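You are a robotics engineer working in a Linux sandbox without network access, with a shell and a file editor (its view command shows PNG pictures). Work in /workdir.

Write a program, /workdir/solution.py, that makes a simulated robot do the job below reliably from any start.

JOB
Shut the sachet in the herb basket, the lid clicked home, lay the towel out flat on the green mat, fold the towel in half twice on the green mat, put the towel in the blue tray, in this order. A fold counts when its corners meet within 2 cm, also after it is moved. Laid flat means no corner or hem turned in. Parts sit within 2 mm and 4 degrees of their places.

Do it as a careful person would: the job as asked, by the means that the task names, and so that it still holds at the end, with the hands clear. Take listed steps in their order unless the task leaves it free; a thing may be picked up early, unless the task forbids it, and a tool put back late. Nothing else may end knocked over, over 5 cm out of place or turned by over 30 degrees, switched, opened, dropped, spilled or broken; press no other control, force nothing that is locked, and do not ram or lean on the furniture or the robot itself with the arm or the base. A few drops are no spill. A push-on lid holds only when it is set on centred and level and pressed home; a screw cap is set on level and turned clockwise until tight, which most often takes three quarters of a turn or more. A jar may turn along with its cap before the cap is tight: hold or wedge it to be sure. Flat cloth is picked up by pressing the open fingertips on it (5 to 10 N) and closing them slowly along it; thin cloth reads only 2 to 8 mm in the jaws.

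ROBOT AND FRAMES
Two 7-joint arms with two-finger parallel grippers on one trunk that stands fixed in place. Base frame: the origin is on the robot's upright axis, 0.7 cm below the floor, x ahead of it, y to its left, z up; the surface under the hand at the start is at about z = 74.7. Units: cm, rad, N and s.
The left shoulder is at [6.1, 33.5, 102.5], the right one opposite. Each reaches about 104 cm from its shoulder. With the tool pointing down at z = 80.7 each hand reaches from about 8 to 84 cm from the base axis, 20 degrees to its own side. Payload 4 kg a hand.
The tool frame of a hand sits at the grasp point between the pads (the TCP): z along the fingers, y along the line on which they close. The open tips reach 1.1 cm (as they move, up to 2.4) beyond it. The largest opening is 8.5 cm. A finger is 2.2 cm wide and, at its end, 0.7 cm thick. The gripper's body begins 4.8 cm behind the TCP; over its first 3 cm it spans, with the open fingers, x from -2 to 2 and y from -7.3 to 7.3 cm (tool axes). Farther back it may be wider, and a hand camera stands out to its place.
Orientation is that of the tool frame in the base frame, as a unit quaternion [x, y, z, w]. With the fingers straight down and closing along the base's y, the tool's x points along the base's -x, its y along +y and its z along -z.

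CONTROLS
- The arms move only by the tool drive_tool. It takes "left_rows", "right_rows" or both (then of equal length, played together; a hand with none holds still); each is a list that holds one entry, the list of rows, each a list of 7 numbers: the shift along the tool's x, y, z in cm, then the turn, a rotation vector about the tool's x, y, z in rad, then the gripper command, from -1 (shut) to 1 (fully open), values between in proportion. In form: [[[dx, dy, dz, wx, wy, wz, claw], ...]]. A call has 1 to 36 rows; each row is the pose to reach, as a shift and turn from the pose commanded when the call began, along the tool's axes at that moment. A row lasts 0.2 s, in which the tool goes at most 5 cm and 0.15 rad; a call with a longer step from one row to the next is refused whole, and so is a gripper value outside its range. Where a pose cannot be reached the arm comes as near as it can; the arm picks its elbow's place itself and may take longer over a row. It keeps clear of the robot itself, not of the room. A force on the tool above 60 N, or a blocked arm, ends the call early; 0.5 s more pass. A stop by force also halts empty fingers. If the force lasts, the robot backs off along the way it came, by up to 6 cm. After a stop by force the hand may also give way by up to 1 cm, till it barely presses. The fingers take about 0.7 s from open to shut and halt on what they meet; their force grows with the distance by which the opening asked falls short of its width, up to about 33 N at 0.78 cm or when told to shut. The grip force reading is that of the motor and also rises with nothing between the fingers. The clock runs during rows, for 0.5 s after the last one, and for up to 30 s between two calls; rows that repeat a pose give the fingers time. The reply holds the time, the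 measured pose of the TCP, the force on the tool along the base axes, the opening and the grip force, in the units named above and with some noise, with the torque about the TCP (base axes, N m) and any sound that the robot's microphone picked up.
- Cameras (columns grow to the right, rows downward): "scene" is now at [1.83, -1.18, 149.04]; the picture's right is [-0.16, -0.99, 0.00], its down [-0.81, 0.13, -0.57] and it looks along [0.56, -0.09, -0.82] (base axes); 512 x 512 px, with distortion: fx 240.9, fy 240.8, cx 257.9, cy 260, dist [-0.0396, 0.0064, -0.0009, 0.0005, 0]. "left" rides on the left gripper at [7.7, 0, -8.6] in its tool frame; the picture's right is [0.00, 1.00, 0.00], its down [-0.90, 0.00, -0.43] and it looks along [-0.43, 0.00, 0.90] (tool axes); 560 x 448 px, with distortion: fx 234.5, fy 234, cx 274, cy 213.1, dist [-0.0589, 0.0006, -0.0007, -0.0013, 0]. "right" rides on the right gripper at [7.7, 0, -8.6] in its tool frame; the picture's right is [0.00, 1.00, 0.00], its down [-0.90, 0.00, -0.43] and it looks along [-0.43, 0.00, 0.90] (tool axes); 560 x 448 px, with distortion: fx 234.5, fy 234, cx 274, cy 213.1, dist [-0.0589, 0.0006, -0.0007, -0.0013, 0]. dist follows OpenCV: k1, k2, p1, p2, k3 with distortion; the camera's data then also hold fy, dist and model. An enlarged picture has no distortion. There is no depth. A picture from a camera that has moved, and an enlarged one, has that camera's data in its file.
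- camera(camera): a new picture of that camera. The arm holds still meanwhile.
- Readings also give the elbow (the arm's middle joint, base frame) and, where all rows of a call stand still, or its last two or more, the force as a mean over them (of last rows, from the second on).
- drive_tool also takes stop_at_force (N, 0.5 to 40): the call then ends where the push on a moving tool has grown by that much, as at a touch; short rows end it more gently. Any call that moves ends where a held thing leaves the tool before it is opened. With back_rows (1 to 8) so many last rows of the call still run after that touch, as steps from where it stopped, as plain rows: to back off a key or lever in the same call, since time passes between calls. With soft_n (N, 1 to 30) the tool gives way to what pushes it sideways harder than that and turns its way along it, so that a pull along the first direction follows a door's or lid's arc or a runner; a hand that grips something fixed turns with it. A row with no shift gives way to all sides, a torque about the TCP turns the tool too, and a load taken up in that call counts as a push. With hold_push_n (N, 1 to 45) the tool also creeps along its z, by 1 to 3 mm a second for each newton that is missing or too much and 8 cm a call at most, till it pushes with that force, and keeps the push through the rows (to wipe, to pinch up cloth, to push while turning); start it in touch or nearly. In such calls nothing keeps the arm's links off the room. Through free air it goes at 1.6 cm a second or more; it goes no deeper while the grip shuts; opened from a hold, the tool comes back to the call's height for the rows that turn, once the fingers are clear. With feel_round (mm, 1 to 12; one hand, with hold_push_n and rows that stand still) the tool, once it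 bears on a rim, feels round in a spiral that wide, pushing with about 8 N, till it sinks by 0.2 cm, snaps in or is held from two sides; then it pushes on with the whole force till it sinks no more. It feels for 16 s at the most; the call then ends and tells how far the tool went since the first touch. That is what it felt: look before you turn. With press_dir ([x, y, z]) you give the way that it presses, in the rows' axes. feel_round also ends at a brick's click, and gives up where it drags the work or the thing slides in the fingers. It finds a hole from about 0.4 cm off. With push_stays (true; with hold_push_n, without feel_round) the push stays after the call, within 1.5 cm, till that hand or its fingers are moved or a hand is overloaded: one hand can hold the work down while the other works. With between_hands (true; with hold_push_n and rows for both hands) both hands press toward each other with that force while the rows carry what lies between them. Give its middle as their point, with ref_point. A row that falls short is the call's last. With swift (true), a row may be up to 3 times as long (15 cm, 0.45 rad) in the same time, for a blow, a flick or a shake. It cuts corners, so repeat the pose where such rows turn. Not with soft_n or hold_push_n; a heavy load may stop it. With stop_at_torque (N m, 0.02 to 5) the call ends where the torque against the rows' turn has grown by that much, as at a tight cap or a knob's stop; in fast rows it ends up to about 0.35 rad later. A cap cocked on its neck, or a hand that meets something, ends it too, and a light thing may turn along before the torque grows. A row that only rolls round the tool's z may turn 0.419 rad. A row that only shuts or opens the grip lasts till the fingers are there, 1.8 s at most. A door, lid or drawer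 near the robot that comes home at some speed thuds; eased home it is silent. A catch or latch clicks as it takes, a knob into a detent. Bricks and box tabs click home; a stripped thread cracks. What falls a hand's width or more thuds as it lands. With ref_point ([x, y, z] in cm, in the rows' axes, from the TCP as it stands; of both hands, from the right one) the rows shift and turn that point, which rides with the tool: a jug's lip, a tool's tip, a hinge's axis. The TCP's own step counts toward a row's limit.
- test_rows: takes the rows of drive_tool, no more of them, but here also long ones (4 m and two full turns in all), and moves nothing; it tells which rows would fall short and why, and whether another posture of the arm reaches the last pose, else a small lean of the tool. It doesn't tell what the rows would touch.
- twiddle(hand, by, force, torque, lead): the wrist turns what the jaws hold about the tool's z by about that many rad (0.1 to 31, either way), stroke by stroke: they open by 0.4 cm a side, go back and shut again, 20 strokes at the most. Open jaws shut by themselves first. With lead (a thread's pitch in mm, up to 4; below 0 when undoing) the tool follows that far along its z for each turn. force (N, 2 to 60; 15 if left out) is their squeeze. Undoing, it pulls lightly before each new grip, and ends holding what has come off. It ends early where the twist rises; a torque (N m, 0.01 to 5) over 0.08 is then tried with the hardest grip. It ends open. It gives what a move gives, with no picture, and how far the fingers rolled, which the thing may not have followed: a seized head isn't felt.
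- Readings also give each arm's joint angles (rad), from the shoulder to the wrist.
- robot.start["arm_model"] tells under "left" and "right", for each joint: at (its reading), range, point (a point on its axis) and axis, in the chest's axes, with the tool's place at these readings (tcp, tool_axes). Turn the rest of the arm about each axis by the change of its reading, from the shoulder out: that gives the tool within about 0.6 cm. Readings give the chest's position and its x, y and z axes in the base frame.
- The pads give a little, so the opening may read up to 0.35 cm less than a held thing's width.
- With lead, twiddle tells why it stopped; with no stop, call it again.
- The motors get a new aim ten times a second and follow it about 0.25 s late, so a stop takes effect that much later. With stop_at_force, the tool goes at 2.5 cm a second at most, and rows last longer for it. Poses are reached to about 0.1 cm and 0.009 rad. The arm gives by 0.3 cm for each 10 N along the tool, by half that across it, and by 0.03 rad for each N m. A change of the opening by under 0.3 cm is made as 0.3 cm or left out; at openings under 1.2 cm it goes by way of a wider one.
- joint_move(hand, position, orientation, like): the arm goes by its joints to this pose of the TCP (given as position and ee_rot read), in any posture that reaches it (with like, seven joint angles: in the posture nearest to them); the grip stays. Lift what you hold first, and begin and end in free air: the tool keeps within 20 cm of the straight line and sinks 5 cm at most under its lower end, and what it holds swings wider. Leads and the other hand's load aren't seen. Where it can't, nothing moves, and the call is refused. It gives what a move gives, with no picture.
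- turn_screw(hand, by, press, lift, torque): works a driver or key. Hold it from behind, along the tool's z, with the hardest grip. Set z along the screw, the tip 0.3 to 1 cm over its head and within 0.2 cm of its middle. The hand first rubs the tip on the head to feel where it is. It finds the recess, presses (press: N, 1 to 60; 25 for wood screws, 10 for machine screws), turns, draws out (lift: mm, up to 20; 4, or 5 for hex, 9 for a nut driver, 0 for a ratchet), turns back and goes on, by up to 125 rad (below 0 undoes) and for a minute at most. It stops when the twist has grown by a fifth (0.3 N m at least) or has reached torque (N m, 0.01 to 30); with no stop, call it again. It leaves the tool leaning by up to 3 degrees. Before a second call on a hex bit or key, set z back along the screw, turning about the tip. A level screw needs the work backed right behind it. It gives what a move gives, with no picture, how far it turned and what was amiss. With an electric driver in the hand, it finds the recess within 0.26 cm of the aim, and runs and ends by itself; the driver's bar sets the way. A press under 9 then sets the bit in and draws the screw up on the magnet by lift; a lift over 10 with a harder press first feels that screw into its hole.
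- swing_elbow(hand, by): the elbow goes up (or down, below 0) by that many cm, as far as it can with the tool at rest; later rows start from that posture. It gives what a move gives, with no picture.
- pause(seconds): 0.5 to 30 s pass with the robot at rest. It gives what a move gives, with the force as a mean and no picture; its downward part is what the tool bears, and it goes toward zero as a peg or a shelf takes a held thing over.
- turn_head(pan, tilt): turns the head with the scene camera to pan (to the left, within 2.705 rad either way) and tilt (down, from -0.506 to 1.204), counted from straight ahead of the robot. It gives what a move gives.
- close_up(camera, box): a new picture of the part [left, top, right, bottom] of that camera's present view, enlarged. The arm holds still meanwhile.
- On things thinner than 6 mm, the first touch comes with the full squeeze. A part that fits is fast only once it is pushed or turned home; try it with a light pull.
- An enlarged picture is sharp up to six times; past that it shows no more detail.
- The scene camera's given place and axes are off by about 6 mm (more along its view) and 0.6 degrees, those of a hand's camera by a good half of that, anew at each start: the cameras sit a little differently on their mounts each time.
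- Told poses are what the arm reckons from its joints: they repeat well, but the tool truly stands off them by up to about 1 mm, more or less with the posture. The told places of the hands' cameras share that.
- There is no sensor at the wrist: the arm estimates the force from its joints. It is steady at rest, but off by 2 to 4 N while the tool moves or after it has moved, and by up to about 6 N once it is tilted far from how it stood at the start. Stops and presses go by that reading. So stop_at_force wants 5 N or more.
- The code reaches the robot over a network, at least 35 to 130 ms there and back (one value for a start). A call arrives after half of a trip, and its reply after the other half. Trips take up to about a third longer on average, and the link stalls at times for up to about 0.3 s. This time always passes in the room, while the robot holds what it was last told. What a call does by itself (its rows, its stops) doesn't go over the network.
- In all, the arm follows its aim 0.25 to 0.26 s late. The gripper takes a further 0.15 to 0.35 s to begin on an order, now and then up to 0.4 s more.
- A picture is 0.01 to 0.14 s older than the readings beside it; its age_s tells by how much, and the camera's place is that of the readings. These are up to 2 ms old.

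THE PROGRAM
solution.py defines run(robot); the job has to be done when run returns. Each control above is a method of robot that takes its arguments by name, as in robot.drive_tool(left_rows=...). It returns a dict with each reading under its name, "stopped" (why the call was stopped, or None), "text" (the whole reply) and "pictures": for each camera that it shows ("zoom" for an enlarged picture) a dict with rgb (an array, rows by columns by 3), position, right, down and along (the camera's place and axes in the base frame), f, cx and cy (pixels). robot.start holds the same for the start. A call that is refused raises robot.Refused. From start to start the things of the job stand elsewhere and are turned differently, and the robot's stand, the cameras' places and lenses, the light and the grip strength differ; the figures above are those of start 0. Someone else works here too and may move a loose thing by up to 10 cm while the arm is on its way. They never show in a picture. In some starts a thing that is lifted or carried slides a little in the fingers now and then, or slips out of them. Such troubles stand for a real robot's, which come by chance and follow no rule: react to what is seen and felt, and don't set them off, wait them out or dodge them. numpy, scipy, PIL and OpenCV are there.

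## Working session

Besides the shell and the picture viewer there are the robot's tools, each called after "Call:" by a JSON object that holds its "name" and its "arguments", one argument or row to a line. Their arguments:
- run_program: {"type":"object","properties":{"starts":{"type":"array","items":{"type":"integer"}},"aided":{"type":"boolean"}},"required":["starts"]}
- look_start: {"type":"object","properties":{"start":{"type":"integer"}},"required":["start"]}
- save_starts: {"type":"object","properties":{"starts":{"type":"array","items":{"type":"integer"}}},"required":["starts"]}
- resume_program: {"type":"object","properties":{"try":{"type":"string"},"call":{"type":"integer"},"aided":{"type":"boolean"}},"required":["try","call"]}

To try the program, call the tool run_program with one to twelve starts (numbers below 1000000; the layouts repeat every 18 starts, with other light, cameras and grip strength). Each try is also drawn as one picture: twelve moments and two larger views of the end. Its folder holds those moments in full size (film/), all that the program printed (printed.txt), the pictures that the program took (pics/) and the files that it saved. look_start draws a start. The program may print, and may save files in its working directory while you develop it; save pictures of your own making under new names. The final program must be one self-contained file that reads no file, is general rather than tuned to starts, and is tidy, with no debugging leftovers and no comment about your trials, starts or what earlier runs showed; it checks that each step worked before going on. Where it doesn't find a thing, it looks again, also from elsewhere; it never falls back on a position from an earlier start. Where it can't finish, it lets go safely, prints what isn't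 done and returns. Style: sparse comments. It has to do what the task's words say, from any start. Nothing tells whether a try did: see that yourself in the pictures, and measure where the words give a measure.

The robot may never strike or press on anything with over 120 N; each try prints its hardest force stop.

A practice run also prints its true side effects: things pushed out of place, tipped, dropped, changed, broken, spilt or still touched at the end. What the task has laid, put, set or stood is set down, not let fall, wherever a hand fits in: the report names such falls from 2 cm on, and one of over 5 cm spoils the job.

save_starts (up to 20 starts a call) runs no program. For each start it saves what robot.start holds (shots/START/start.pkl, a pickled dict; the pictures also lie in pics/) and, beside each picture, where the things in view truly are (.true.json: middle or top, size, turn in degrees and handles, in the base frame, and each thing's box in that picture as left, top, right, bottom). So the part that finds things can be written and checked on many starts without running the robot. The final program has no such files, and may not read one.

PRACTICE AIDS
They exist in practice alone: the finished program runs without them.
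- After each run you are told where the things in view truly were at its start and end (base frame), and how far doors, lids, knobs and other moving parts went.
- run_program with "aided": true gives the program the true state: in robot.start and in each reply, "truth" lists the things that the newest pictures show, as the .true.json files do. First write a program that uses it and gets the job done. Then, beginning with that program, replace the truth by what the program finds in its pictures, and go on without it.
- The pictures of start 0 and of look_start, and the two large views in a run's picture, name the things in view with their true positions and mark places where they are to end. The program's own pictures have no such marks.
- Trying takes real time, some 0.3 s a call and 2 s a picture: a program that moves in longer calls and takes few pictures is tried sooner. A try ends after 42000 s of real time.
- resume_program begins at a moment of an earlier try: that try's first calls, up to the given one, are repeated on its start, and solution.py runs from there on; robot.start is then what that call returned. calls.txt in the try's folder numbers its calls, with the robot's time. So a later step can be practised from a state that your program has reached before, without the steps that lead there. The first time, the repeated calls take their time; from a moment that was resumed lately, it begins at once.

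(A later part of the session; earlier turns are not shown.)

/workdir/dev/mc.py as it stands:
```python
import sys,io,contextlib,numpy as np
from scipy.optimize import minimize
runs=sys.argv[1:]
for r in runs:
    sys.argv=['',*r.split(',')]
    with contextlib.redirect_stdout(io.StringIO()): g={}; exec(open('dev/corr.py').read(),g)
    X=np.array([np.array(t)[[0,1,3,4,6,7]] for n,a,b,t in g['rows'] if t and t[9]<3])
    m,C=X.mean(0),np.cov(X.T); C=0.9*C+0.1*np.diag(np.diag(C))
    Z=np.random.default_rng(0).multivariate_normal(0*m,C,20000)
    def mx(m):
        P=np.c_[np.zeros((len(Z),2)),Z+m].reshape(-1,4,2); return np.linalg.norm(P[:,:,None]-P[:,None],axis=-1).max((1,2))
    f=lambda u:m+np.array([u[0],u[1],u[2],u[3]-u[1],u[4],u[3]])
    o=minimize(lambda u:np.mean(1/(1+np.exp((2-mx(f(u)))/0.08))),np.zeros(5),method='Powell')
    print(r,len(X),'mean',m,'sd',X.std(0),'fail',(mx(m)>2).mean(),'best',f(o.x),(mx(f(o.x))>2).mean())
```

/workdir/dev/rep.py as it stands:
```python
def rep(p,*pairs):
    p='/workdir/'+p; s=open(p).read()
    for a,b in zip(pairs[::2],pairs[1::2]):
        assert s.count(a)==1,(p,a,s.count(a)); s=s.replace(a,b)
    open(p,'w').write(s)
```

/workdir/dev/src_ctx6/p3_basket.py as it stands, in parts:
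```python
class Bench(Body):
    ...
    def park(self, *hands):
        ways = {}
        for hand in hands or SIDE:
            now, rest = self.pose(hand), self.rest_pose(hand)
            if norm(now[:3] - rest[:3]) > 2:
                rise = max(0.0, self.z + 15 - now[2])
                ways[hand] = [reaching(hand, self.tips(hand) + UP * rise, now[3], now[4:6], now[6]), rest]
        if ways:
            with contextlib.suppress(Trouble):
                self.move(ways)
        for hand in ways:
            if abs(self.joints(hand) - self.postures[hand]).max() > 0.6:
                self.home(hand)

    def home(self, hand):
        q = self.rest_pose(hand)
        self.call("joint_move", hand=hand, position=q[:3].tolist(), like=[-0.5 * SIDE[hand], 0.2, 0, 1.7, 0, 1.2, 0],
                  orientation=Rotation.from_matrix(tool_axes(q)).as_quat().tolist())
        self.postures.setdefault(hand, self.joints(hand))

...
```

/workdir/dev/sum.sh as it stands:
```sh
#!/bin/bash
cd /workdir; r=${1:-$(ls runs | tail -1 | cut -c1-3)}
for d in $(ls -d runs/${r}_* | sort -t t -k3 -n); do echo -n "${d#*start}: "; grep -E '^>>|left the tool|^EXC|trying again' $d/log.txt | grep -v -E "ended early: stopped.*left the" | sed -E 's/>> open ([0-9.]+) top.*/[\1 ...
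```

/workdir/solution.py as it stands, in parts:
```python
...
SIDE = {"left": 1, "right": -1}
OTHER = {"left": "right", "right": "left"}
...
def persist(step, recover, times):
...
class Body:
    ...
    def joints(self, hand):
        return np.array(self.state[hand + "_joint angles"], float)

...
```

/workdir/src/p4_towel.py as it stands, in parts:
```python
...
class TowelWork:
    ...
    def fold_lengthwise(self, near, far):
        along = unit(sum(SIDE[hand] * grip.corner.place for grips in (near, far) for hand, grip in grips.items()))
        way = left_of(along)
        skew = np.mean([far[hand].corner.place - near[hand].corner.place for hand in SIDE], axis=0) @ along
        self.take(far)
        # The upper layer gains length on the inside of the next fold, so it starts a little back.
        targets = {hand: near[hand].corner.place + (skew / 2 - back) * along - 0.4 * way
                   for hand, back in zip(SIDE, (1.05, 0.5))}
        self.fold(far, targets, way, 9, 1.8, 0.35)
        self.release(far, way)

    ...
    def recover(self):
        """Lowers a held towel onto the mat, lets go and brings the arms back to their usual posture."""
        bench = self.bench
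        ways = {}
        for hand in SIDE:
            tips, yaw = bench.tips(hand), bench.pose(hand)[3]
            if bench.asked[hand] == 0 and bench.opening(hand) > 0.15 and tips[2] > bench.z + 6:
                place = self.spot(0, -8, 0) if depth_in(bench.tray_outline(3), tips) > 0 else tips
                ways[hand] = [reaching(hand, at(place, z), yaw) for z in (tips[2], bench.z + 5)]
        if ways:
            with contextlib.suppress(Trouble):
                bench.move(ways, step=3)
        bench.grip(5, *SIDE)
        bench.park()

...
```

Call:
{"name": "run_program", "arguments": {
  "starts": [12,13,14,15,16,17,0,2,7,9,11,4],
  "aided": true
}}

```text
start 12: the program ran to its end; ended at 381 s after 181 calls; force stops 0; side effects: none; picture: runs/053_start12/film.png
truly, at the start (base frame, cm): herb sachet middle [56.0, -35.4, 75.9], turned -88.0 degrees; basket lid middle [55.5, -27.6, 75.7], turned -88.0 degrees; towel middle [43.5, 17.4, 76.1], its own corners [[55.0, 16.8, 74.2], [48.9, 9.2, 74.2], [47.0, 11.0, 76.3], [42.7, 30.1, 74.2]], 27% lying open; green mat top [60.1, -7.9, 74.0], turned -88.0 degrees; return tray top [43.0, -35.5, 74.3], turned -88.0 degrees; blue tray middle [43.0, -35.5, 75.7], turned -88.0 degrees; herb basket middle [56.5, -42.7, 76.5], turned -88.0 degrees
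truly, at the end (base frame, cm): basket lid middle [56.9, -42.8, 79.3], turned -88.0 degrees; towel middle [39.9, -31.9, 75.6], its own corners [[30.6, -25.3, 76.8], [29.7, -25.0, 75.0], [31.0, -25.5, 75.1], [31.0, -25.8, 74.6]], 27% lying open; green mat top [60.1, -7.9, 74.0], turned -88.0 degrees; return tray top [43.0, -35.5, 74.3], turned -88.0 degrees; blue tray middle [43.0, -35.5, 75.7], turned -88.0 degrees; herb basket middle [56.9, -42.8, 76.5], turned -87.0 degrees
#45 t=91.7 | R [56.53, -42.85, 81.95] F[0.25, 0.41, 7.57] o=1.6 g=41.1 the right tool went since the first touch: [-0.01, 0.03, 0.0]
#46 t=93.9 | R [56.8, -42.86, 81.6] F[-7.63, 1.75, 35.72] o=1.6 g=40.4 heard: snap
real 990

start 13: the program ran to its end; ended at 575 s after 269 calls; force stops 0; side effects: none; picture: runs/053_start13/film.png
truly, at the start (base frame, cm): herb sachet middle [68.4, -33.6, 76.5], turned -80.0 degrees; basket lid middle [66.8, -26.0, 76.3], turned -80.0 degrees; towel middle [50.2, 15.4, 76.6], its own corners [[62.0, 16.5, 74.8], [57.1, 8.3, 74.8], [53.9, 9.2, 76.1], [47.0, 27.8, 74.8]], 28% lying open; green mat top [68.5, -5.8, 74.5], turned -80.0 degrees; return tray top [55.6, -35.6, 74.9], turned -80.0 degrees; blue tray middle [55.6, -35.6, 76.3], turned -80.0 degrees
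truly, at the end (base frame, cm): basket lid middle [69.8, -39.8, 79.9], turned -72.0 degrees; towel middle [52.3, -37.2, 76.1], its own corners [[63.0, -42.1, 75.7], [62.2, -43.1, 75.2], [62.3, -42.2, 77.3], [63.2, -42.2, 76.3]], 26% lying open; green mat top [68.5, -5.8, 74.5], turned -80.0 degrees; return tray top [55.7, -35.6, 74.9], turned -80.0 degrees; blue tray middle [55.7, -35.6, 76.3], turned -80.0 degrees
#45 t=84.0 | R [70.04, -40.51, 82.22] F[-0.43, -0.3, 6.27] o=1.56 g=28.0 the right tool went since the first touch: [0.11, 0.56, -0.96] heard: snap stopped in row 8 (right hand): it sank and bears again, or is held from two sides
the towel doesn't lie flat yet; trying again
real 1563

start 14: the program ran to its end; ended at 318 s after 178 calls; force stops 0; side effects: none; picture: runs/053_start14/film.png
truly, at the start (base frame, cm): herb sachet middle [60.2, -30.2, 75.5], turned -85.0 degrees; basket lid middle [59.3, -22.4, 75.3], turned -85.0 degrees; towel middle [38.9, 26.6, 75.7], its own corners [[48.9, 31.5, 76.9], [45.5, 20.4, 73.8], [45.3, 23.4, 75.3], [30.2, 37.5, 74.0]], 26% lying open; green mat top [62.9, -2.5, 73.5], turned -85.0 degrees; return tray top [47.2, -31.0, 73.9], turned -85.0 degrees; blue tray middle [47.2, -31.0, 75.3], turned -85.0 degrees; herb basket middle [61.0, -37.5, 76.1], turned -85.0 degrees
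truly, at the end (base frame, cm): basket lid middle [61.2, -37.5, 78.9], turned -80.0 degrees; towel middle [44.1, -26.8, 75.1], its own corners [[33.7, -21.4, 74.7], [34.5, -21.0, 74.2], [33.8, -21.6, 76.2], [33.5, -21.1, 75.3]], 25% lying open; green mat top [62.9, -2.5, 73.5], turned -85.0 degrees; return tray top [47.2, -31.0, 73.9], turned -85.0 degrees; blue tray middle [47.2, -31.0, 75.3], turned -85.0 degrees; herb basket middle [61.2, -37.5, 76.1], turned -85.0 degrees
#51 t=77.8 | R [61.19, -37.47, 81.3] F[-4.06, -0.02, 18.45] o=1.6 g=40.0 heard: snap
real 807

start 15: the program ran to its end; ended at 428 s after 204 calls; force stops 0; side effects: none; picture: runs/053_start15/film.png
truly, at the start (base frame, cm): herb sachet middle [35.4, -50.6, 75.0], turned 122.0 degrees; basket lid middle [39.7, -57.1, 74.8], turned 122.0 degrees; towel middle [50.2, 9.6, 75.1], its own corners [[61.2, 8.2, 73.3], [55.7, 1.6, 73.3], [52.6, 2.2, 74.6], [49.3, 23.2, 73.3]], 27% lying open; green mat top [62.4, -17.6, 73.0], turned -92.0 degrees; return tray top [46.6, -44.0, 73.4], turned 122.0 degrees; blue tray middle [46.6, -44.0, 74.8], turned 122.0 degrees; herb basket middle [31.3, -44.4, 75.6], turned 122.0 degrees
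truly, at the end (base frame, cm): basket lid middle [31.4, -44.0, 78.4], turned 123.0 degrees; towel middle [49.7, -44.1, 74.6], its own corners [[38.6, -43.1, 76.0], [37.2, -43.6, 74.5], [38.4, -43.3, 74.3], [38.4, -43.2, 73.7]], 27% lying open; green mat top [62.4, -17.6, 73.0], turned -92.0 degrees; return tray top [46.6, -44.0, 73.4], turned 122.0 degrees; herb basket middle [31.4, -44.0, 75.6], turned 125.0 degrees; blue tray middle [46.6, -44.0, 74.8], turned 122.0 degrees
#49 t=97.0 | R [31.55, -44.6, 82.14] F[-0.18, 0.84, 8.3] o=1.56 g=35.3 the right tool went since the first touch: [-0.03, -0.06, -0.06]
the lid didn't click; trying again
#67 t=138.9 | R [31.54, -43.81, 81.39] F[-0.45, 0.73, 8.12] o=1.56 g=35.6 the right tool went since the first touch: [0.01, 0.09, 0.0]
#68 t=141.1 | R [31.63, -43.86, 80.58] F[-3.85, 0.17, 36.02] o=1.56 g=35.7 heard: snap
real 1059

start 16: the program ran to its end; ended at 389 s after 197 calls; force stops 0; side effects: none; picture: runs/053_start16/film.png
truly, at the start (base frame, cm): herb sachet middle [72.4, -42.7, 75.9], turned -99.0 degrees; basket lid middle [73.4, -34.9, 75.7], turned -99.0 degrees; towel middle [41.6, 22.2, 76.2], its own corners [[52.9, 23.0, 74.8], [48.4, 14.9, 74.2], [45.6, 15.9, 75.9], [39.1, 34.5, 74.5]], 26% lying open; green mat top [68.4, -7.0, 73.9], turned -81.0 degrees; return tray top [59.6, -40.4, 74.3], turned -99.0 degrees; blue tray middle [59.6, -40.4, 75.7], turned -99.0 degrees
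truly, at the end (base frame, cm): basket lid middle [71.7, -50.1, 79.3], turned -99.0 degrees; towel middle [57.2, -37.8, 75.5], its own corners [[64.5, -46.2, 77.0], [66.4, -46.3, 75.1], [65.2, -45.7, 75.0], [64.7, -46.1, 74.6]], 27% lying open; green mat top [68.4, -7.0, 73.9], turned -81.0 degrees; return tray top [59.6, -40.4, 74.3], turned -99.0 degrees; blue tray middle [59.6, -40.4, 75.7], turned -99.0 degrees
#45 t=76.5 | R [71.58, -50.09, 81.73] F[-4.21, 2.18, 17.62] o=1.59 g=33.5 heard: snap
real 1061

start 17: the program ran to its end; ended at 462 s after 227 calls; force stops 0; side effects: none; picture: runs/053_start17/film.png
truly, at the start (base frame, cm): herb sachet middle [58.0, -36.5, 76.0], turned -94.0 degrees; basket lid middle [58.3, -28.7, 75.7], turned -94.0 degrees; towel middle [49.4, 24.0, 76.1], its own corners [[59.6, 21.3, 74.3], [54.1, 15.3, 74.3], [52.5, 17.2, 77.4], [48.8, 38.1, 74.2]], 27% lying open; green mat top [65.0, -9.7, 74.0], turned -94.0 degrees; return tray top [45.0, -35.3, 74.4], turned -94.0 degrees; blue tray middle [45.0, -35.3, 75.7], turned -94.0 degrees; herb basket middle [57.6, -43.9, 76.6], turned -94.0 degrees
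truly, at the end (base frame, cm): basket lid middle [57.9, -43.8, 79.3], turned -91.0 degrees; towel middle [41.5, -33.3, 75.5], its own corners [[50.1, -40.2, 74.7], [51.1, -39.4, 75.0], [51.6, -40.1, 75.4], [50.4, -40.1, 76.5]], 26% lying open; green mat top [65.0, -9.7, 74.0], turned -94.0 degrees; return tray top [45.0, -35.3, 74.4], turned -94.0 degrees; blue tray middle [45.0, -35.3, 75.7], turned -94.0 degrees; herb basket middle [57.9, -43.8, 76.6], turned -94.0 degrees
#47 t=75.7 | R [57.73, -43.95, 81.58] F[-2.67, 0.19, 17.65] o=1.6 g=21.2 heard: snap
real 1277

start 0: the program ran to its end; ended at 476 s after 236 calls; force stops 0; side effects: none; picture: runs/053_start0/film.png
truly, at the start (base frame, cm): herb sachet middle [60.9, -36.9, 76.7], turned -93.0 degrees; basket lid middle [61.1, -29.1, 76.5], turned -93.0 degrees; towel middle [52.4, 12.3, 77.1], its own corners [[62.6, 17.8, 77.7], [58.8, 6.2, 75.0], [58.5, 8.2, 75.6], [40.7, 23.3, 75.0]], 26% lying open; green mat top [67.2, -9.9, 74.7], turned -93.0 degrees; return tray top [48.0, -36.0, 75.1], turned -93.0 degrees; blue tray middle [48.0, -36.0, 76.5], turned -93.0 degrees; herb basket middle [60.8, -44.3, 77.3], turned -93.0 degrees
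truly, at the end (base frame, cm): basket lid middle [61.6, -44.6, 80.1], turned -91.0 degrees; towel middle [45.7, -33.9, 76.3], its own corners [[54.5, -41.2, 77.7], [55.6, -41.2, 75.9], [55.2, -40.1, 75.8], [54.2, -40.9, 75.4]], 26% lying open; green mat top [67.2, -9.9, 74.7], turned -93.0 degrees; return tray top [48.0, -36.0, 75.1], turned -93.0 degrees; blue tray middle [48.0, -36.0, 76.5], turned -93.0 degrees; herb basket middle [61.6, -44.6, 77.3], turned -91.0 degrees
the lid isn't in the fingers; trying again
#54 t=95.0 | R [61.0, -44.53, 82.52] F[-1.05, -0.56, 8.17] o=1.6 g=32.9 the right tool went since the first touch: [0.1, 0.02, 0.03]
#55 t=97.1 | R [61.28, -44.59, 82.22] F[-9.97, 1.27, 34.63] o=1.6 g=32.7 heard: snap
real 1274

start 2: the program ran to its end; ended at 416 s after 209 calls; force stops 0; side effects: none; picture: runs/053_start2/film.png
truly, at the start (base frame, cm): herb sachet middle [55.7, -39.2, 76.4], turned -91.0 degrees; basket lid middle [55.6, -31.4, 76.1], turned -91.0 degrees; towel middle [41.4, 19.8, 76.5], its own corners [[53.0, 18.3, 74.8], [46.6, 11.0, 74.7], [43.9, 13.1, 77.2], [40.5, 34.1, 74.6]], 27% lying open; green mat top [61.2, -12.0, 74.4], turned -91.0 degrees; return tray top [42.7, -38.7, 74.8], turned -91.0 degrees; blue tray middle [42.7, -38.7, 76.1], turned -91.0 degrees; herb basket middle [55.7, -46.6, 77.0], turned -91.0 degrees
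truly, at the end (base frame, cm): basket lid middle [56.3, -46.9, 79.7], turned -89.0 degrees; towel middle [39.9, -36.6, 75.9], its own corners [[48.4, -44.2, 77.3], [49.2, -43.8, 76.1], [49.4, -44.0, 75.3], [48.1, -43.8, 75.0]], 26% lying open; green mat top [61.2, -12.0, 74.4], turned -91.0 degrees; return tray top [42.7, -38.7, 74.8], turned -91.0 degrees; blue tray middle [42.7, -38.7, 76.1], turned -91.0 degrees; herb basket middle [56.3, -46.9, 77.0], turned -91.0 degrees
#45 t=81.8 | R [56.15, -46.99, 81.93] F[-1.88, -0.75, 7.54] o=1.6 g=25.1 the right tool went since the first touch: [0.6, -0.06, -0.96] heard: snap stopped in row 8 (right hand): it sank and bears again, or is held from two sides
real 1124

start 7: the program ran to its end; ended at 550 s after 290 calls; force stops 0; side effects: none; picture: runs/053_start7/film.png
truly, at the start (base frame, cm): herb sachet middle [67.3, -38.3, 76.3], turned -97.0 degrees; basket lid middle [68.0, -30.5, 76.1], turned -97.0 degrees; towel middle [52.1, 21.5, 76.6], its own corners [[63.2, 23.1, 74.6], [58.0, 14.1, 74.6], [57.4, 16.6, 79.3], [47.1, 34.4, 74.6]], 26% lying open; green mat top [67.0, -8.7, 74.3], turned -85.0 degrees; return tray top [54.4, -36.5, 74.7], turned -97.0 degrees; blue tray middle [54.4, -36.5, 76.1], turned -97.0 degrees; herb basket middle [66.6, -45.6, 76.9], turned -97.0 degrees
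truly, at the end (base frame, cm): basket lid middle [66.9, -45.7, 79.7], turned -93.0 degrees; towel middle [52.1, -33.7, 76.0], its own corners [[59.7, -41.8, 75.0], [60.8, -41.0, 75.4], [61.2, -41.7, 75.8], [60.4, -41.6, 76.9]], 26% lying open; green mat top [67.0, -8.7, 74.3], turned -85.0 degrees; return tray top [54.4, -36.5, 74.7], turned -97.0 degrees; blue tray middle [54.4, -36.5, 76.1], turned -97.0 degrees; herb basket middle [66.9, -45.7, 76.9], turned -96.0 degrees
the lid isn't in the fingers; trying again
#53 t=78.5 | R [66.88, -45.65, 81.95] F[-2.71, 0.47, 16.75] o=1.6 g=31.6 heard: snap
the towel doesn't lie flat yet; trying again
real 1595

start 9: the program ran to its end; ended at 501 s after 242 calls; force stops 0; side effects: none; picture: runs/053_start9/film.png
truly, at the start (base frame, cm): herb sachet middle [56.3, -37.8, 76.4], turned -93.0 degrees; basket lid middle [56.5, -30.0, 76.2], turned -93.0 degrees; towel middle [41.2, 14.7, 76.7], its own corners [[52.4, 13.2, 74.7], [46.4, 6.3, 74.7], [44.7, 8.3, 76.9], [40.6, 27.6, 74.7]], 26% lying open; green mat top [62.9, -10.9, 74.4], turned -93.0 degrees; return tray top [43.3, -36.7, 74.8], turned -93.0 degrees; blue tray middle [43.3, -36.7, 76.2], turned -93.0 degrees; herb basket middle [56.0, -45.2, 77.0], turned -93.0 degrees
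truly, at the end (base frame, cm): basket lid middle [56.2, -45.2, 79.8], turned -93.0 degrees; towel middle [40.7, -34.3, 76.0], its own corners [[49.5, -41.8, 75.6], [49.1, -42.1, 75.1], [48.6, -41.6, 77.0], [50.3, -41.9, 76.0]], 26% lying open; green mat top [62.9, -10.9, 74.4], turned -93.0 degrees; return tray top [43.3, -36.7, 74.8], turned -93.0 degrees; blue tray middle [43.3, -36.7, 76.2], turned -93.0 degrees; herb basket middle [56.2, -45.2, 77.0], turned -93.0 degrees
#47 t=78.3 | R [56.17, -45.24, 82.22] F[-3.46, 0.7, 18.7] o=1.6 g=33.1 heard: snap
the towel doesn't lie flat yet; trying again
real 1416

start 11: the program ran to its end; ended at 591 s after 300 calls; force stops 0; side effects: none; picture: runs/053_start11/film.png
truly, at the start (base frame, cm): herb sachet middle [51.7, -45.1, 76.5], turned -167.0 degrees; basket lid middle [59.3, -43.2, 76.2], turned -167.0 degrees; towel middle [46.3, 14.5, 76.8], its own corners [[56.4, 17.2, 76.7], [52.5, 8.0, 74.8], [53.3, 10.6, 75.7], [37.1, 27.1, 74.8]], 24% lying open; green mat top [61.7, -6.3, 74.5], turned -86.0 degrees; return tray top [49.1, -32.3, 74.9], turned -167.0 degrees; blue tray middle [49.1, -32.3, 76.2], turned -167.0 degrees; herb basket middle [44.5, -46.9, 77.1], turned -167.0 degrees
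truly, at the end (base frame, cm): basket lid middle [45.0, -47.1, 79.9], turned -166.0 degrees; towel middle [50.5, -28.4, 76.1], its own corners [[46.7, -39.4, 75.7], [46.1, -38.6, 75.2], [45.5, -38.7, 77.2], [45.5, -39.2, 76.0]], 26% lying open; green mat top [61.7, -6.3, 74.5], turned -86.0 degrees; return tray top [49.1, -32.4, 74.9], turned -167.0 degrees; herb basket middle [45.0, -47.1, 77.1], turned -166.0 degrees; blue tray middle [49.1, -32.4, 76.2], turned -167.0 degrees
truly, parts that move: door lever turns from 0 (shut) to 40 (open) degrees: -0 at the start, -0 to -0 on the way, -0 at the end
#52 t=91.1 | R [44.75, -46.93, 82.4] F[0.01, -1.19, 8.53] o=1.59 g=23.6 the right tool went since the first touch: [0.09, 0.05, 0.03]
#53 t=93.3 | R [44.86, -47.03, 82.02] F[-7.06, 0.6, 36.96] o=1.59 g=23.6 heard: snap
#78 t=145.5 | L [64.43, 9.42, 77.38] F[1.0, 0.1, 4.5] o=1.45 g=0.0 stopped in row 8 (left hand): the held thing left the tool
the towel doesn't lie flat yet; trying again
real 1740

start 4: the program ran to its end; ended at 512 s after 248 calls; force stops 0; side effects: none; picture: runs/053_start4/film.png
truly, at the start (base frame, cm): herb sachet middle [60.4, -33.5, 76.7], turned -103.0 degrees; basket lid middle [62.0, -25.9, 76.4], turned -103.0 degrees; towel middle [59.0, 21.9, 77.0], its own corners [[70.1, 23.7, 77.0], [65.2, 14.4, 75.0], [65.2, 15.7, 75.5], [53.0, 33.9, 75.0]], 25% lying open; green mat top [71.5, -8.1, 74.7], turned -103.0 degrees; return tray top [47.8, -30.3, 75.1], turned -103.0 degrees; blue tray middle [47.8, -30.3, 76.4], turned -103.0 degrees; herb basket middle [58.9, -40.8, 77.3], turned -103.0 degrees
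truly, at the end (base frame, cm): basket lid middle [59.2, -40.9, 80.0], turned -100.0 degrees; towel middle [45.1, -27.5, 76.2], its own corners [[52.3, -35.8, 75.4], [53.7, -35.9, 75.6], [53.2, -35.7, 76.4], [52.7, -36.2, 77.0]], 26% lying open; green mat top [71.5, -8.1, 74.7], turned -103.0 degrees; return tray top [47.8, -30.3, 75.1], turned -103.0 degrees; blue tray middle [47.8, -30.3, 76.4], turned -103.0 degrees; herb basket middle [59.2, -40.9, 77.3], turned -103.0 degrees; knurled nut middle [50.7, -78.8, 83.8], turned -103.0 degrees; pump head middle [49.7, -82.9, 81.5], turned -103.0 degrees
the lid isn't in the fingers; trying again
#55 t=88.4 | R [58.94, -40.85, 82.21] F[-2.86, -1.31, 17.35] o=1.61 g=22.8 heard: snap
the towel doesn't lie flat yet; trying again
real 1400
```

```bash
cd /workdir && python3 dev/corr.py 053 && python3 dev/mc.py 053; grep -E '^>> (P|T|F1)' runs/053_*/log.txt | cut -c15-150 | sed 's/.log.txt:>>//'
```

```text
053_start0   L(-0.3  1.0) R( 0.3  0.5) | S( 0.2  0.5) D(-0.6  0.9) top( 0.4  0.2) 1.1 | S( 0.8  1.0) D( 0.0  1.1) top(-0.2  0.2) 1.3
053_start11  L( 0.2  1.2) R( 1.1  0.9) | S( 0.2  0.9) D(-0.3  0.6) top(-0.2 -0.7) 1.6 | S( 0.3  1.0) D(-0.2  0.4) top(-0.5 -0.0) 1.4
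053_start12  L( 0.6  1.4) R(-0.1  0.5) | S(-0.1  0.4) D(-0.3  1.1) top(-0.2  0.5) 1.7 | S(-0.2 -0.0) D(-0.4  1.0) top(-0.4  0.3) 1.5
053_start13  L(-0.3  0.9) R( 1.3  0.3) | S( 0.3  0.4) D(-0.5  0.9) top( 1.0 -0.0) 1.0 | S( 0.7  0.9) D(-0.3  0.8) top( 0.9  0.3) 1.3
053_start14  L(-0.1  1.4) R( 0.7  0.3) | S( 0.0  0.2) D(-0.3  0.5) top( 0.3  0.2) 0.7 | S( 0.3  0.7) D(-0.5  0.1) top( 0.5  0.7) 0.8
053_start15  L( 0.5  1.3) R( 0.2  0.6) | S( 0.0  0.5) D(-0.2  1.3) top(-0.0 -0.1) 1.3 | S( 0.1 -0.0) D(-0.3  1.3) top( 0.0 -0.2) 1.4
053_start16  L( 0.3  0.9) R( 0.0  0.2) | S( 0.0  0.2) D(-0.3  1.4) top( 0.0  0.1) 1.5 | S( 0.4  0.4) D( 0.0  2.0) top(-0.0 -0.3) 2.0
053_start17  L(-0.2  1.0) R( 0.2 -0.0) | S( 0.1  0.1) D(-0.3  1.0) top(-0.0 -0.2) 1.1 | S( 0.9  0.9) D( 0.0  1.2) top( 0.2  0.2) 1.4
053_start2   L(-0.1  1.3) R(-0.3  0.4) | S(-0.3  0.4) D(-0.3  0.8) top( 0.4  0.1) 0.9 | S(-0.2  1.3) D( 0.4  0.9) top(-0.3  0.2) 1.3
053_start4   L( 0.7  1.3) R(-0.2  0.1) | S(-0.2  0.2) D( 0.7  0.8) top(-0.0 -0.1) 1.1 | S( 0.2  1.3) D( 0.7  0.3) top(-0.3  0.4) 1.3
053_start7   L(-0.3  0.7) R( 0.5  0.0) | S( 0.5  0.0) D(-0.3  0.9) top( 0.5  0.3) 1.2 | S( 0.9  0.9) D(-0.1  0.9) top( 0.4  0.5) 1.4
053_start9   L(-0.8  0.7) R( 0.9  0.2) | S(-0.1  0.3) D(-0.6  1.5) top( 0.9 -0.1) 1.6 | S( 0.3  0.3) D(-0.1  1.8) top( 0.5 -0.7) 1.7
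053 12 mean [ 0.38  0.72 -0.    1.12  0.07  0.13] sd [0.37 0.43 0.42 0.34 0.42 0.37] fail 0.06395 best [-0.17  0.94 -0.07  0.95 -0.05  0.19] 0.036
0 F1 (-0.3 1.0 2.0)(0.3 0.5 1.3) top 2.3 [41.2 15.5]
0 T (0.8 1.0 0.3)(-0.2 1.3 0.4)(-0.2 0.2 2.5) max 1.3 top 3.8 [21.6 15.9]
0 P wait (0.8 1.0 0.3)(-0.2 1.3 0.4)(-0.2 0.2 2.5)
0 P press (0.8 1.0 0.4)(-0.2 1.4 0.5)(-0.3 0.3 2.3)
11 F1 (0.2 1.2 2.1)(1.1 0.9 2.3) top 2.7 [40.6 15.1]
11 T (0.3 1.0 0.4)(-0.7 0.4 0.8)(-0.5 -0.0 2.1) max 1.4 top 4.2 [20.4 15.3]
11 P wait (0.3 1.0 0.4)(-0.7 0.4 0.8)(-0.5 -0.0 2.1)
11 P press (0.4 0.9 0.5)(-0.7 0.4 0.8)(-0.6 -0.1 2.0)
12 F1 (0.6 1.4 2.5)(-0.1 0.5 0.7) top 2.7 [40.2 15. ]
12 T (-0.2 -0.0 0.5)(-0.8 1.3 0.4)(-0.4 0.3 2.4) max 1.5 top 3.7 [20.6 14.7]
12 P wait (-0.2 -0.0 0.5)(-0.8 1.3 0.4)(-0.4 0.3 2.4)
12 P press (-0.3 -0.0 0.5)(-0.9 1.2 0.4)(-0.5 0.4 2.2)
13 F1 (-0.3 0.9 1.7)(1.3 0.3 2.5) top 2.8 [39.8 15.1]
13 T (0.7 0.9 0.5)(0.6 1.1 1.1)(0.9 0.3 2.1) max 1.3 top 4.7 [20.9 16. ]
13 P wait (0.7 0.9 0.5)(0.6 1.1 1.1)(0.9 0.3 2.1)
13 P press (0.8 1.0 0.5)(0.7 1.1 1.1)(0.9 0.3 2.1)
14 F1 (-0.1 1.4 1.4)(0.7 0.3 2.2) top 2.7 [40.8 15.7]
14 T (0.3 0.7 0.5)(0.0 0.8 1.1)(0.5 0.7 2.2) max 0.8 top 5.0 [20.6 15.7]
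14 P wait (0.3 0.7 0.5)(0.0 0.8 1.1)(0.5 0.7 2.2)
14 P press (0.3 0.8 0.5)(-0.0 1.0 1.1)(0.5 0.8 2.0)
15 F1 (0.5 1.3 2.5)(0.2 0.6 1.4) top 2.8 [40.4 15.1]
15 T (0.1 -0.0 0.6)(-0.3 1.1 0.8)(0.0 -0.2 2.3) max 1.4 top 3.6 [20.3 15.9]
15 P wait (0.1 -0.0 0.6)(-0.3 1.1 0.8)(0.0 -0.2 2.3)
15 P press (0.1 0.1 0.6)(-0.3 1.2 0.8)(0.0 -0.2 2.3)
16 F1 (0.3 0.9 2.4)(0.0 0.2 1.4) top 2.7 [40.3 15.1]
16 T (0.4 0.4 0.5)(0.0 1.7 0.6)(-0.0 -0.3 2.6) max 2.0 top 3.7 [21.7 15.5]
16 P wait (0.4 0.4 0.5)(0.0 1.7 0.6)(-0.0 -0.3 2.6)
16 P press (0.5 0.4 0.4)(0.0 1.7 0.5)(-0.1 -0.2 2.4)
17 F1 (-0.2 1.0 1.7)(0.2 -0.0 0.6) top 2.3 [39.9 15.2]
17 T (0.9 0.9 0.3)(0.2 1.4 0.7)(0.2 0.2 1.9) max 1.4 top 4.0 [21.1 15.5]
17 P wait (0.9 0.9 0.3)(0.2 1.4 0.7)(0.2 0.2 1.9)
17 P press (0.9 0.9 0.3)(0.2 1.5 0.7)(0.1 0.3 1.8)
2 F1 (-0.1 1.3 1.8)(-0.3 0.4 1.0) top 2.5 [40.6 15.3]
2 T (-0.2 1.3 0.3)(0.1 1.1 1.2)(-0.3 0.2 2.5) max 1.3 top 3.7 [21.  15.6]
2 P wait (-0.2 1.3 0.3)(0.1 1.1 1.2)(-0.3 0.2 2.5)
2 P press (-0.2 1.3 0.3)(-0.0 1.1 1.1)(-0.4 0.3 2.3)
4 F1 (0.7 1.3 2.3)(-0.2 0.1 0.6) top 2.8 [40.2 15.6]
4 T (0.2 1.3 0.2)(0.4 0.7 1.1)(-0.3 0.4 1.6) max 1.3 top 4.0 [21.3 15.4]
4 P wait (0.2 1.3 0.2)(0.4 0.7 1.1)(-0.3 0.4 1.6)
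4 P press (0.2 1.4 0.2)(0.3 0.9 1.0)(-0.3 0.5 1.6)
7 F1 (-0.3 0.7 1.8)(0.5 0.0 0.5) top 2.1 [41.6 15.8]
7 T (0.9 0.9 0.3)(0.3 1.4 0.7)(0.4 0.5 2.0) max 1.4 top 4.2 [22.5 15.7]
7 P wait (0.9 0.9 0.3)(0.3 1.4 0.7)(0.4 0.5 2.0)
7 P press (1.0 1.0 0.4)(0.3 1.5 0.8)(0.3 0.7 1.9)
9 F1 (-0.8 0.7 1.4)(0.9 0.2 2.6) top 2.9 [40.8 15.1]
9 T (0.3 0.3 0.6)(0.4 1.1 0.9)(0.5 -0.7 2.0) max 1.7 top 4.3 [20.7 15.5]
9 P wait (0.3 0.3 0.6)(0.4 1.1 0.9)(0.5 -0.7 2.0)
9 P press (0.3 0.4 0.5)(0.3 1.2 0.9)(0.4 -0.6 1.9)
```

```bash
cd /workdir && python3 - <<'E'
import glob,cv2,numpy as np,os
ims=[]
for s in (0,12,13,4):
    fs=sorted(glob.glob(f'runs/053_start{s}/pics/*.png'),key=lambda p:int(os.path.basename(p).split('_')[0]))
    r=[f for f in fs if 'right' in f][-2:]; z=[f for f in fs if 'zoom' in f][-1:]
    for f in r+z: ims.append(cv2.resize(cv2.imread(f),(560,448)))
cv2.imwrite('pics/m.png',np.vstack([np.hstack(ims[i:i+3]) for i in range(0,12,3)]))
E
```

```text
(no output)
```

View /workdir/pics/m.png

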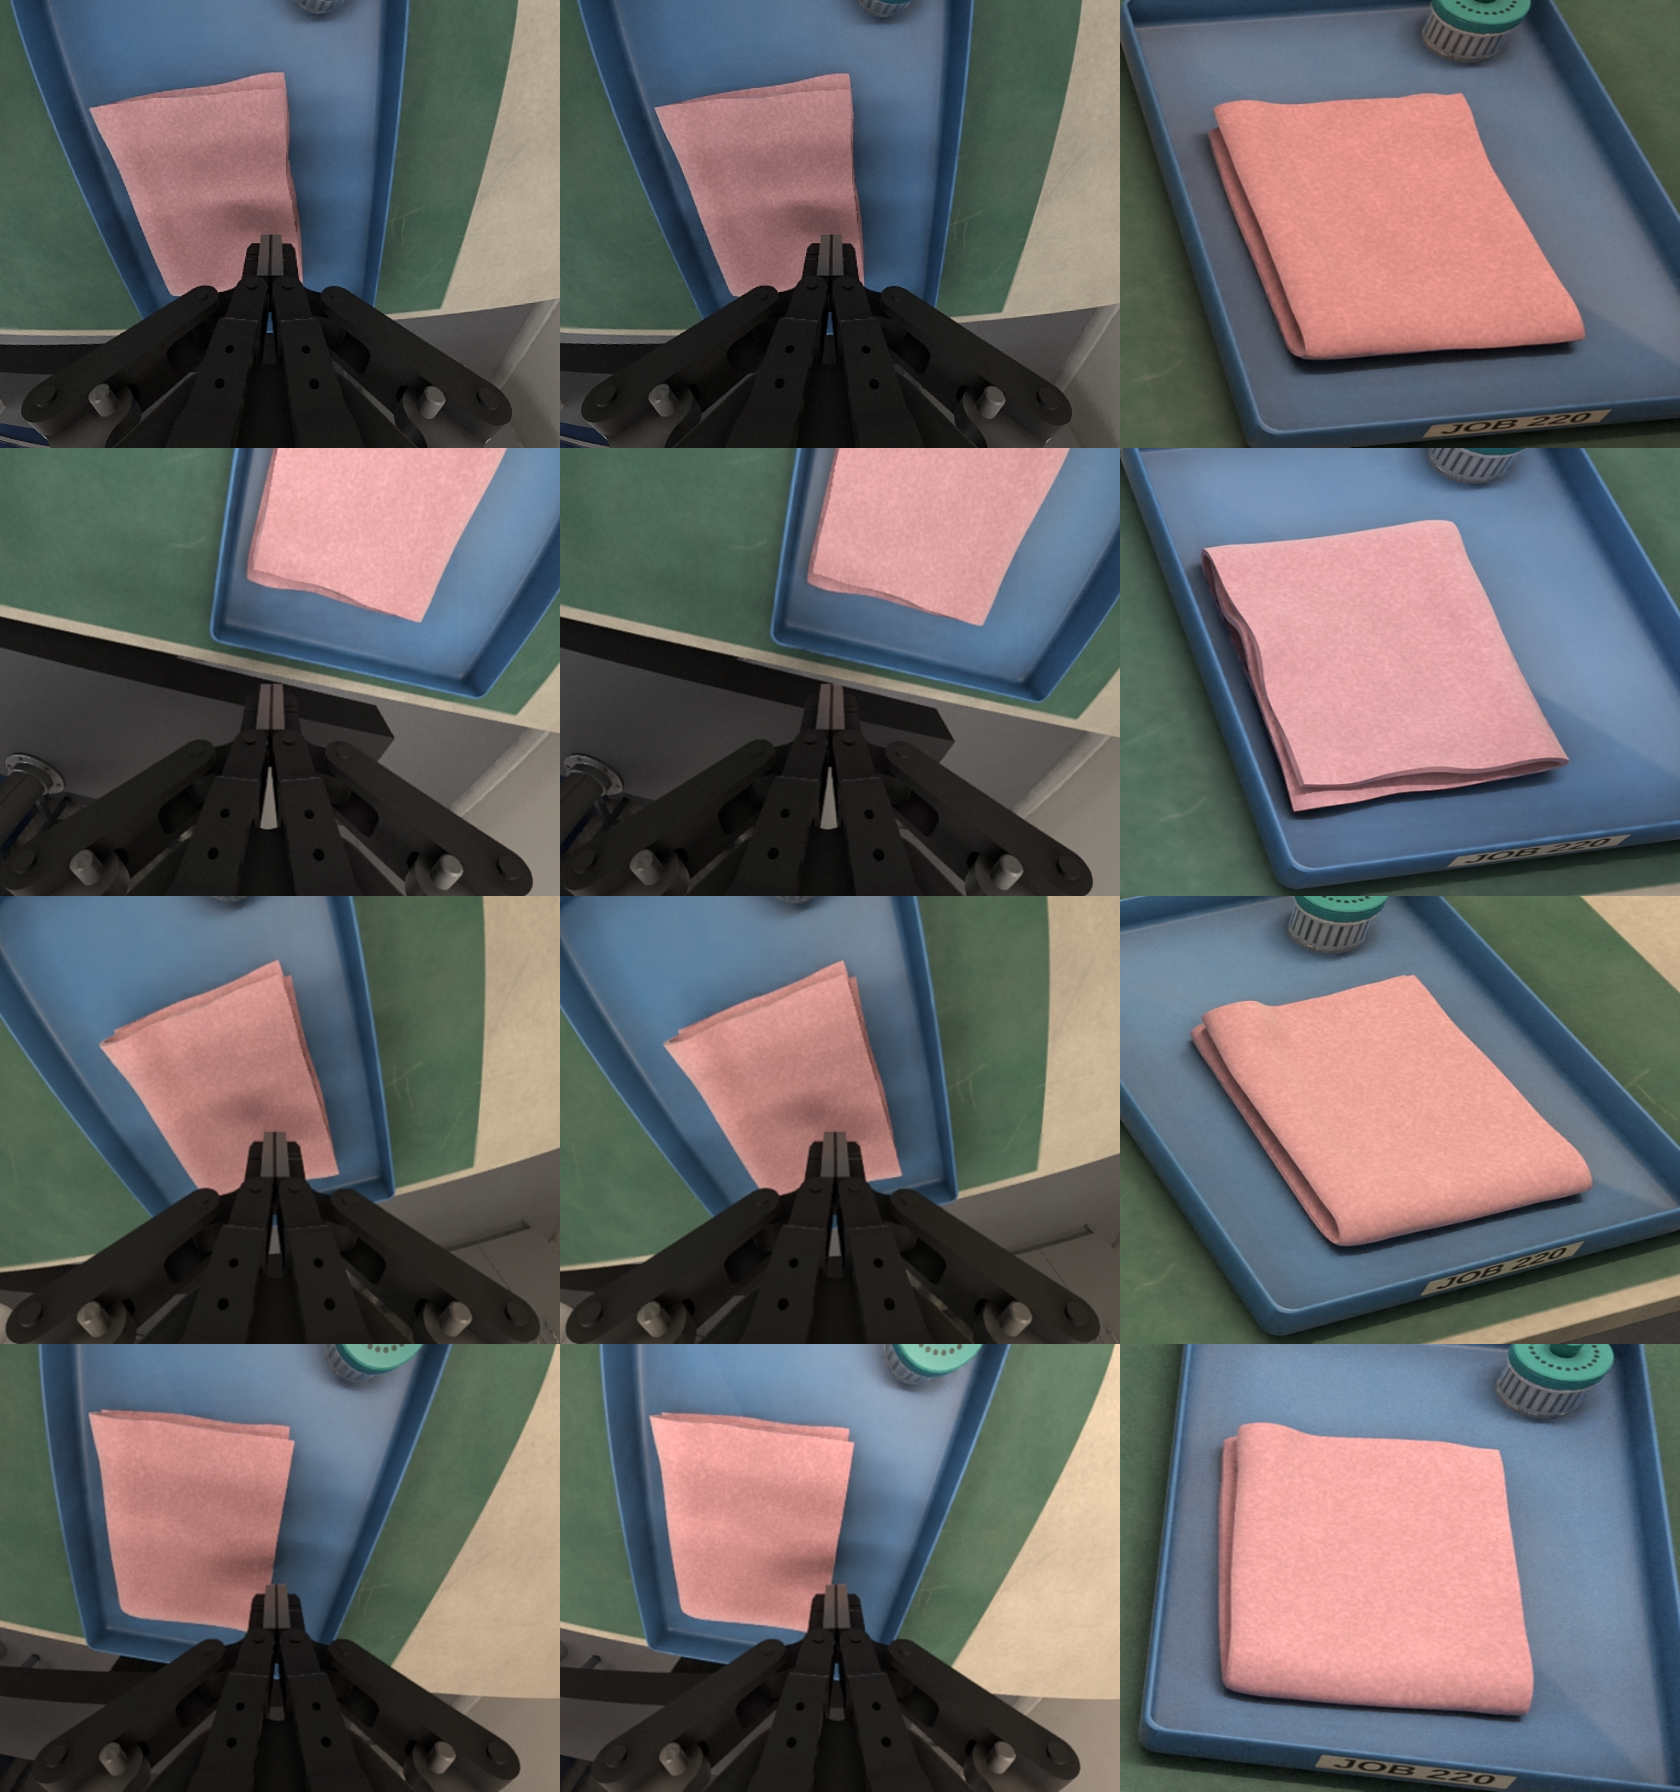

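```bash
cd /workdir && dev/sum.sh 053 | sed 's/ o 0.*//' | cut -c1-400; grep -H -E '^>> open (1.0|0.9)' runs/053_*/log.txt | cut -c15-120
```

```text
0: the lid isn't in the fingers; trying again [0.26] l3 [0.42] l1 [0.5] l1 r3+2.5 [0.64] l1 [0.58] l1 r3 [0.68] l0+3.1 r3 [0.96] l1 r2 [1.0]
2: [0.27] l2+9.9 [0.38] l0 [0.48] l0 r2+5.0 [0.59] l0 [0.54] l0 r2 [0.71] l0 r3 [1.0]
4: the lid isn't in the fingers; trying again [0.25] l3 [0.49] l3 r1 [0.39] l0 [0.3] l3 [0.48] l1 [0.42] l3 [0.43] l3 r1 [0.59] l3 r0 the towel doesn't lie flat yet; trying again [1.0]
7: the lid isn't in the fingers; trying again [0.26] l1+10.0 [0.52] l2+9.5 r0 [0.52] l2+9.6 [0.38] l2+7.9 r0 [0.53] l2 [0.48] l2 r0 [0.57] l3 [0.66] l3 r1 the towel doesn't lie flat yet; trying again [0.62] l3+2.0 r0 [0.98] l2 r1 [1.0]
9: [0.26] l2+9.5 [0.4] l0 [0.45] l2 [0.48] l2 r0+3.1 [0.57] l2 [0.48] l2 r0 [0.63] l2 r1 [0.99] l3 r0 the towel doesn't lie flat yet; trying again [1.0]
11: [0.24] l3 [0.36] l0 SLIP [0.43] l0 r2+5.2 [0.43] l3 [0.5] l3+7.7 r1+6.3 [0.54] l2 [0.42] l2 r0 [0.57] l2 r1 the towel doesn't lie flat yet; trying again [0.83] l2 r1 [0.85] l2 r1 [0.97] l2 r1 [1.0]
12: [0.27] l2+9.2 [0.45] l0 [0.38] l0 r2 [0.8] l0 r3 [1.0]
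13: [0.28] l2+10.0 [0.41] l0 [0.47] l0 r2 [0.46] l0 [0.53] l0 r2 [0.47] l0 [0.5] l0 r2 [0.49] l3 the towel doesn't lie flat yet; trying again [0.57] l3 r1+5.4 [0.76] l2 r1 [1.0]
14: [0.26] l3 [0.42] l3 r1 [0.7] l2 r1 [0.99]
15: the lid didn't click; trying again [0.27] l2+9.6 [0.37] l0 [0.43] l0 r2 [0.79] l0 r3 [1.0]
16: [0.26] l2+9.8 [0.43] l2+8.1 r0 [0.55] l1 [0.54] l1 r3+4.7 [0.94] l0 r3 [1.0]
17: [0.27] l2+9.0 [0.56] l1+12.5 [0.42] l2 [0.37] l2 r0 [0.56] l3 r0 [0.97] l2 r1+5.1 [0.95] l3 r0 [1.0]
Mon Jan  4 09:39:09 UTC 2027
0/log.txt:>> open 0.96 top 2.6 area 0.97 true [37.7  23.99 39.8  29.1 ]
0/log.txt:>> open 1.0 top 1.1 area 1.0 true [39.61 28.95 39.27 29.32]
11/log.txt:>> open 0.97 top 2.0 area 0.97 true [36.1  29.36 38.31 25.3 ]
11/log.txt:>> open 1.0 top 1.5 area 0.98 true [39.63 29.21 38.74 29.09]
12/log.txt:>> open 1.0 top 1.1 area 0.98 true [38.8  28.83 39.76 29.57]
13/log.txt:>> open 1.0 top 1.1 area 0.97 true [39.7 29.  39.1 29.4]
14/log.txt:>> open 0.99 top 1.1 area 1.02 true [39.49 29.15 39.06 29.41]
15/log.txt:>> open 1.0 top 1.1 area 1.0 true [39.04 28.94 39.79 29.42]
16/log.txt:>> open 0.94 top 1.9 area 0.93 true [38.46 28.85 38.12 27.94]
16/log.txt:>> open 1.0 top 1.1 area 0.99 true [39.1  28.91 39.5  29.4 ]
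17/log.txt:>> open 0.97 top 1.8 area 0.94 true [38.74 21.38 36.75 29.18]
17/log.txt:>> open 0.95 top 2.0 area 0.93 true [39.64 19.26 36.89 29.33]
17/log.txt:>> open 1.0 top 1.0 area 0.97 true [38.76 29.46 39.86 29.46]
2/log.txt:>> open 1.0 top 1.4 area 0.99 true [39.13 29.09 39.51 29.42]
4/log.txt:>> open 1.0 top 1.3 area 0.99 true [38.95 29.23 39.57 29.2 ]
7/log.txt:>> open 0.98 top 2.8 area 1.01 true [38.42 29.52 39.71 23.82]
7/log.txt:>> open 1.0 top 1.1 area 1.04 true [39.71 29.4  39.22 29.43]
9/log.txt:>> open 0.99 top 1.7 area 0.98 true [37.27 29.18 39.19 27.85]
9/log.txt:>> open 1.0 top 1.0 area 0.99 true [39.4  29.29 39.7  29.32]
```

```bash
cd /workdir && grep -n "OTHER" src/*.py; PYTHONPATH=dev python3 - <<'E'
from rep import rep
rep('src/p4_towel.py','''along - 0.4 * way
                   for hand, back in zip(SIDE, (1.05, 0.5))}''','''along - 0.3 * way
                   for hand, back in zip(SIDE, (1.15, 0.65))}''')
rep('src/p3_basket.py','''        for hand in SIDE:
            self.home(hand)
''','''        for hand in SIDE:
            persist(lambda: self.home(hand), lambda: self.home(OTHER[hand]), 2)
''','self.joints(hand) - self.postures[hand]','self.joints(hand) - self.postures.get(hand, 0)')
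E
cat src/p*.py > solution.py; python3 dev/lint.py; python3 -c "import solution"; grep -n -E "truth|open\(|import time|log\(" solution.py; wc -l solution.py
```

```text
src/p1_core.py:19:OTHER = {"left": "right", "right": "left"}
300:    logs = np.log(cv2.GaussianBlur(rgb.astype(np.float32), (0, 0), 0.8) + 6)
1136 solution.py
```

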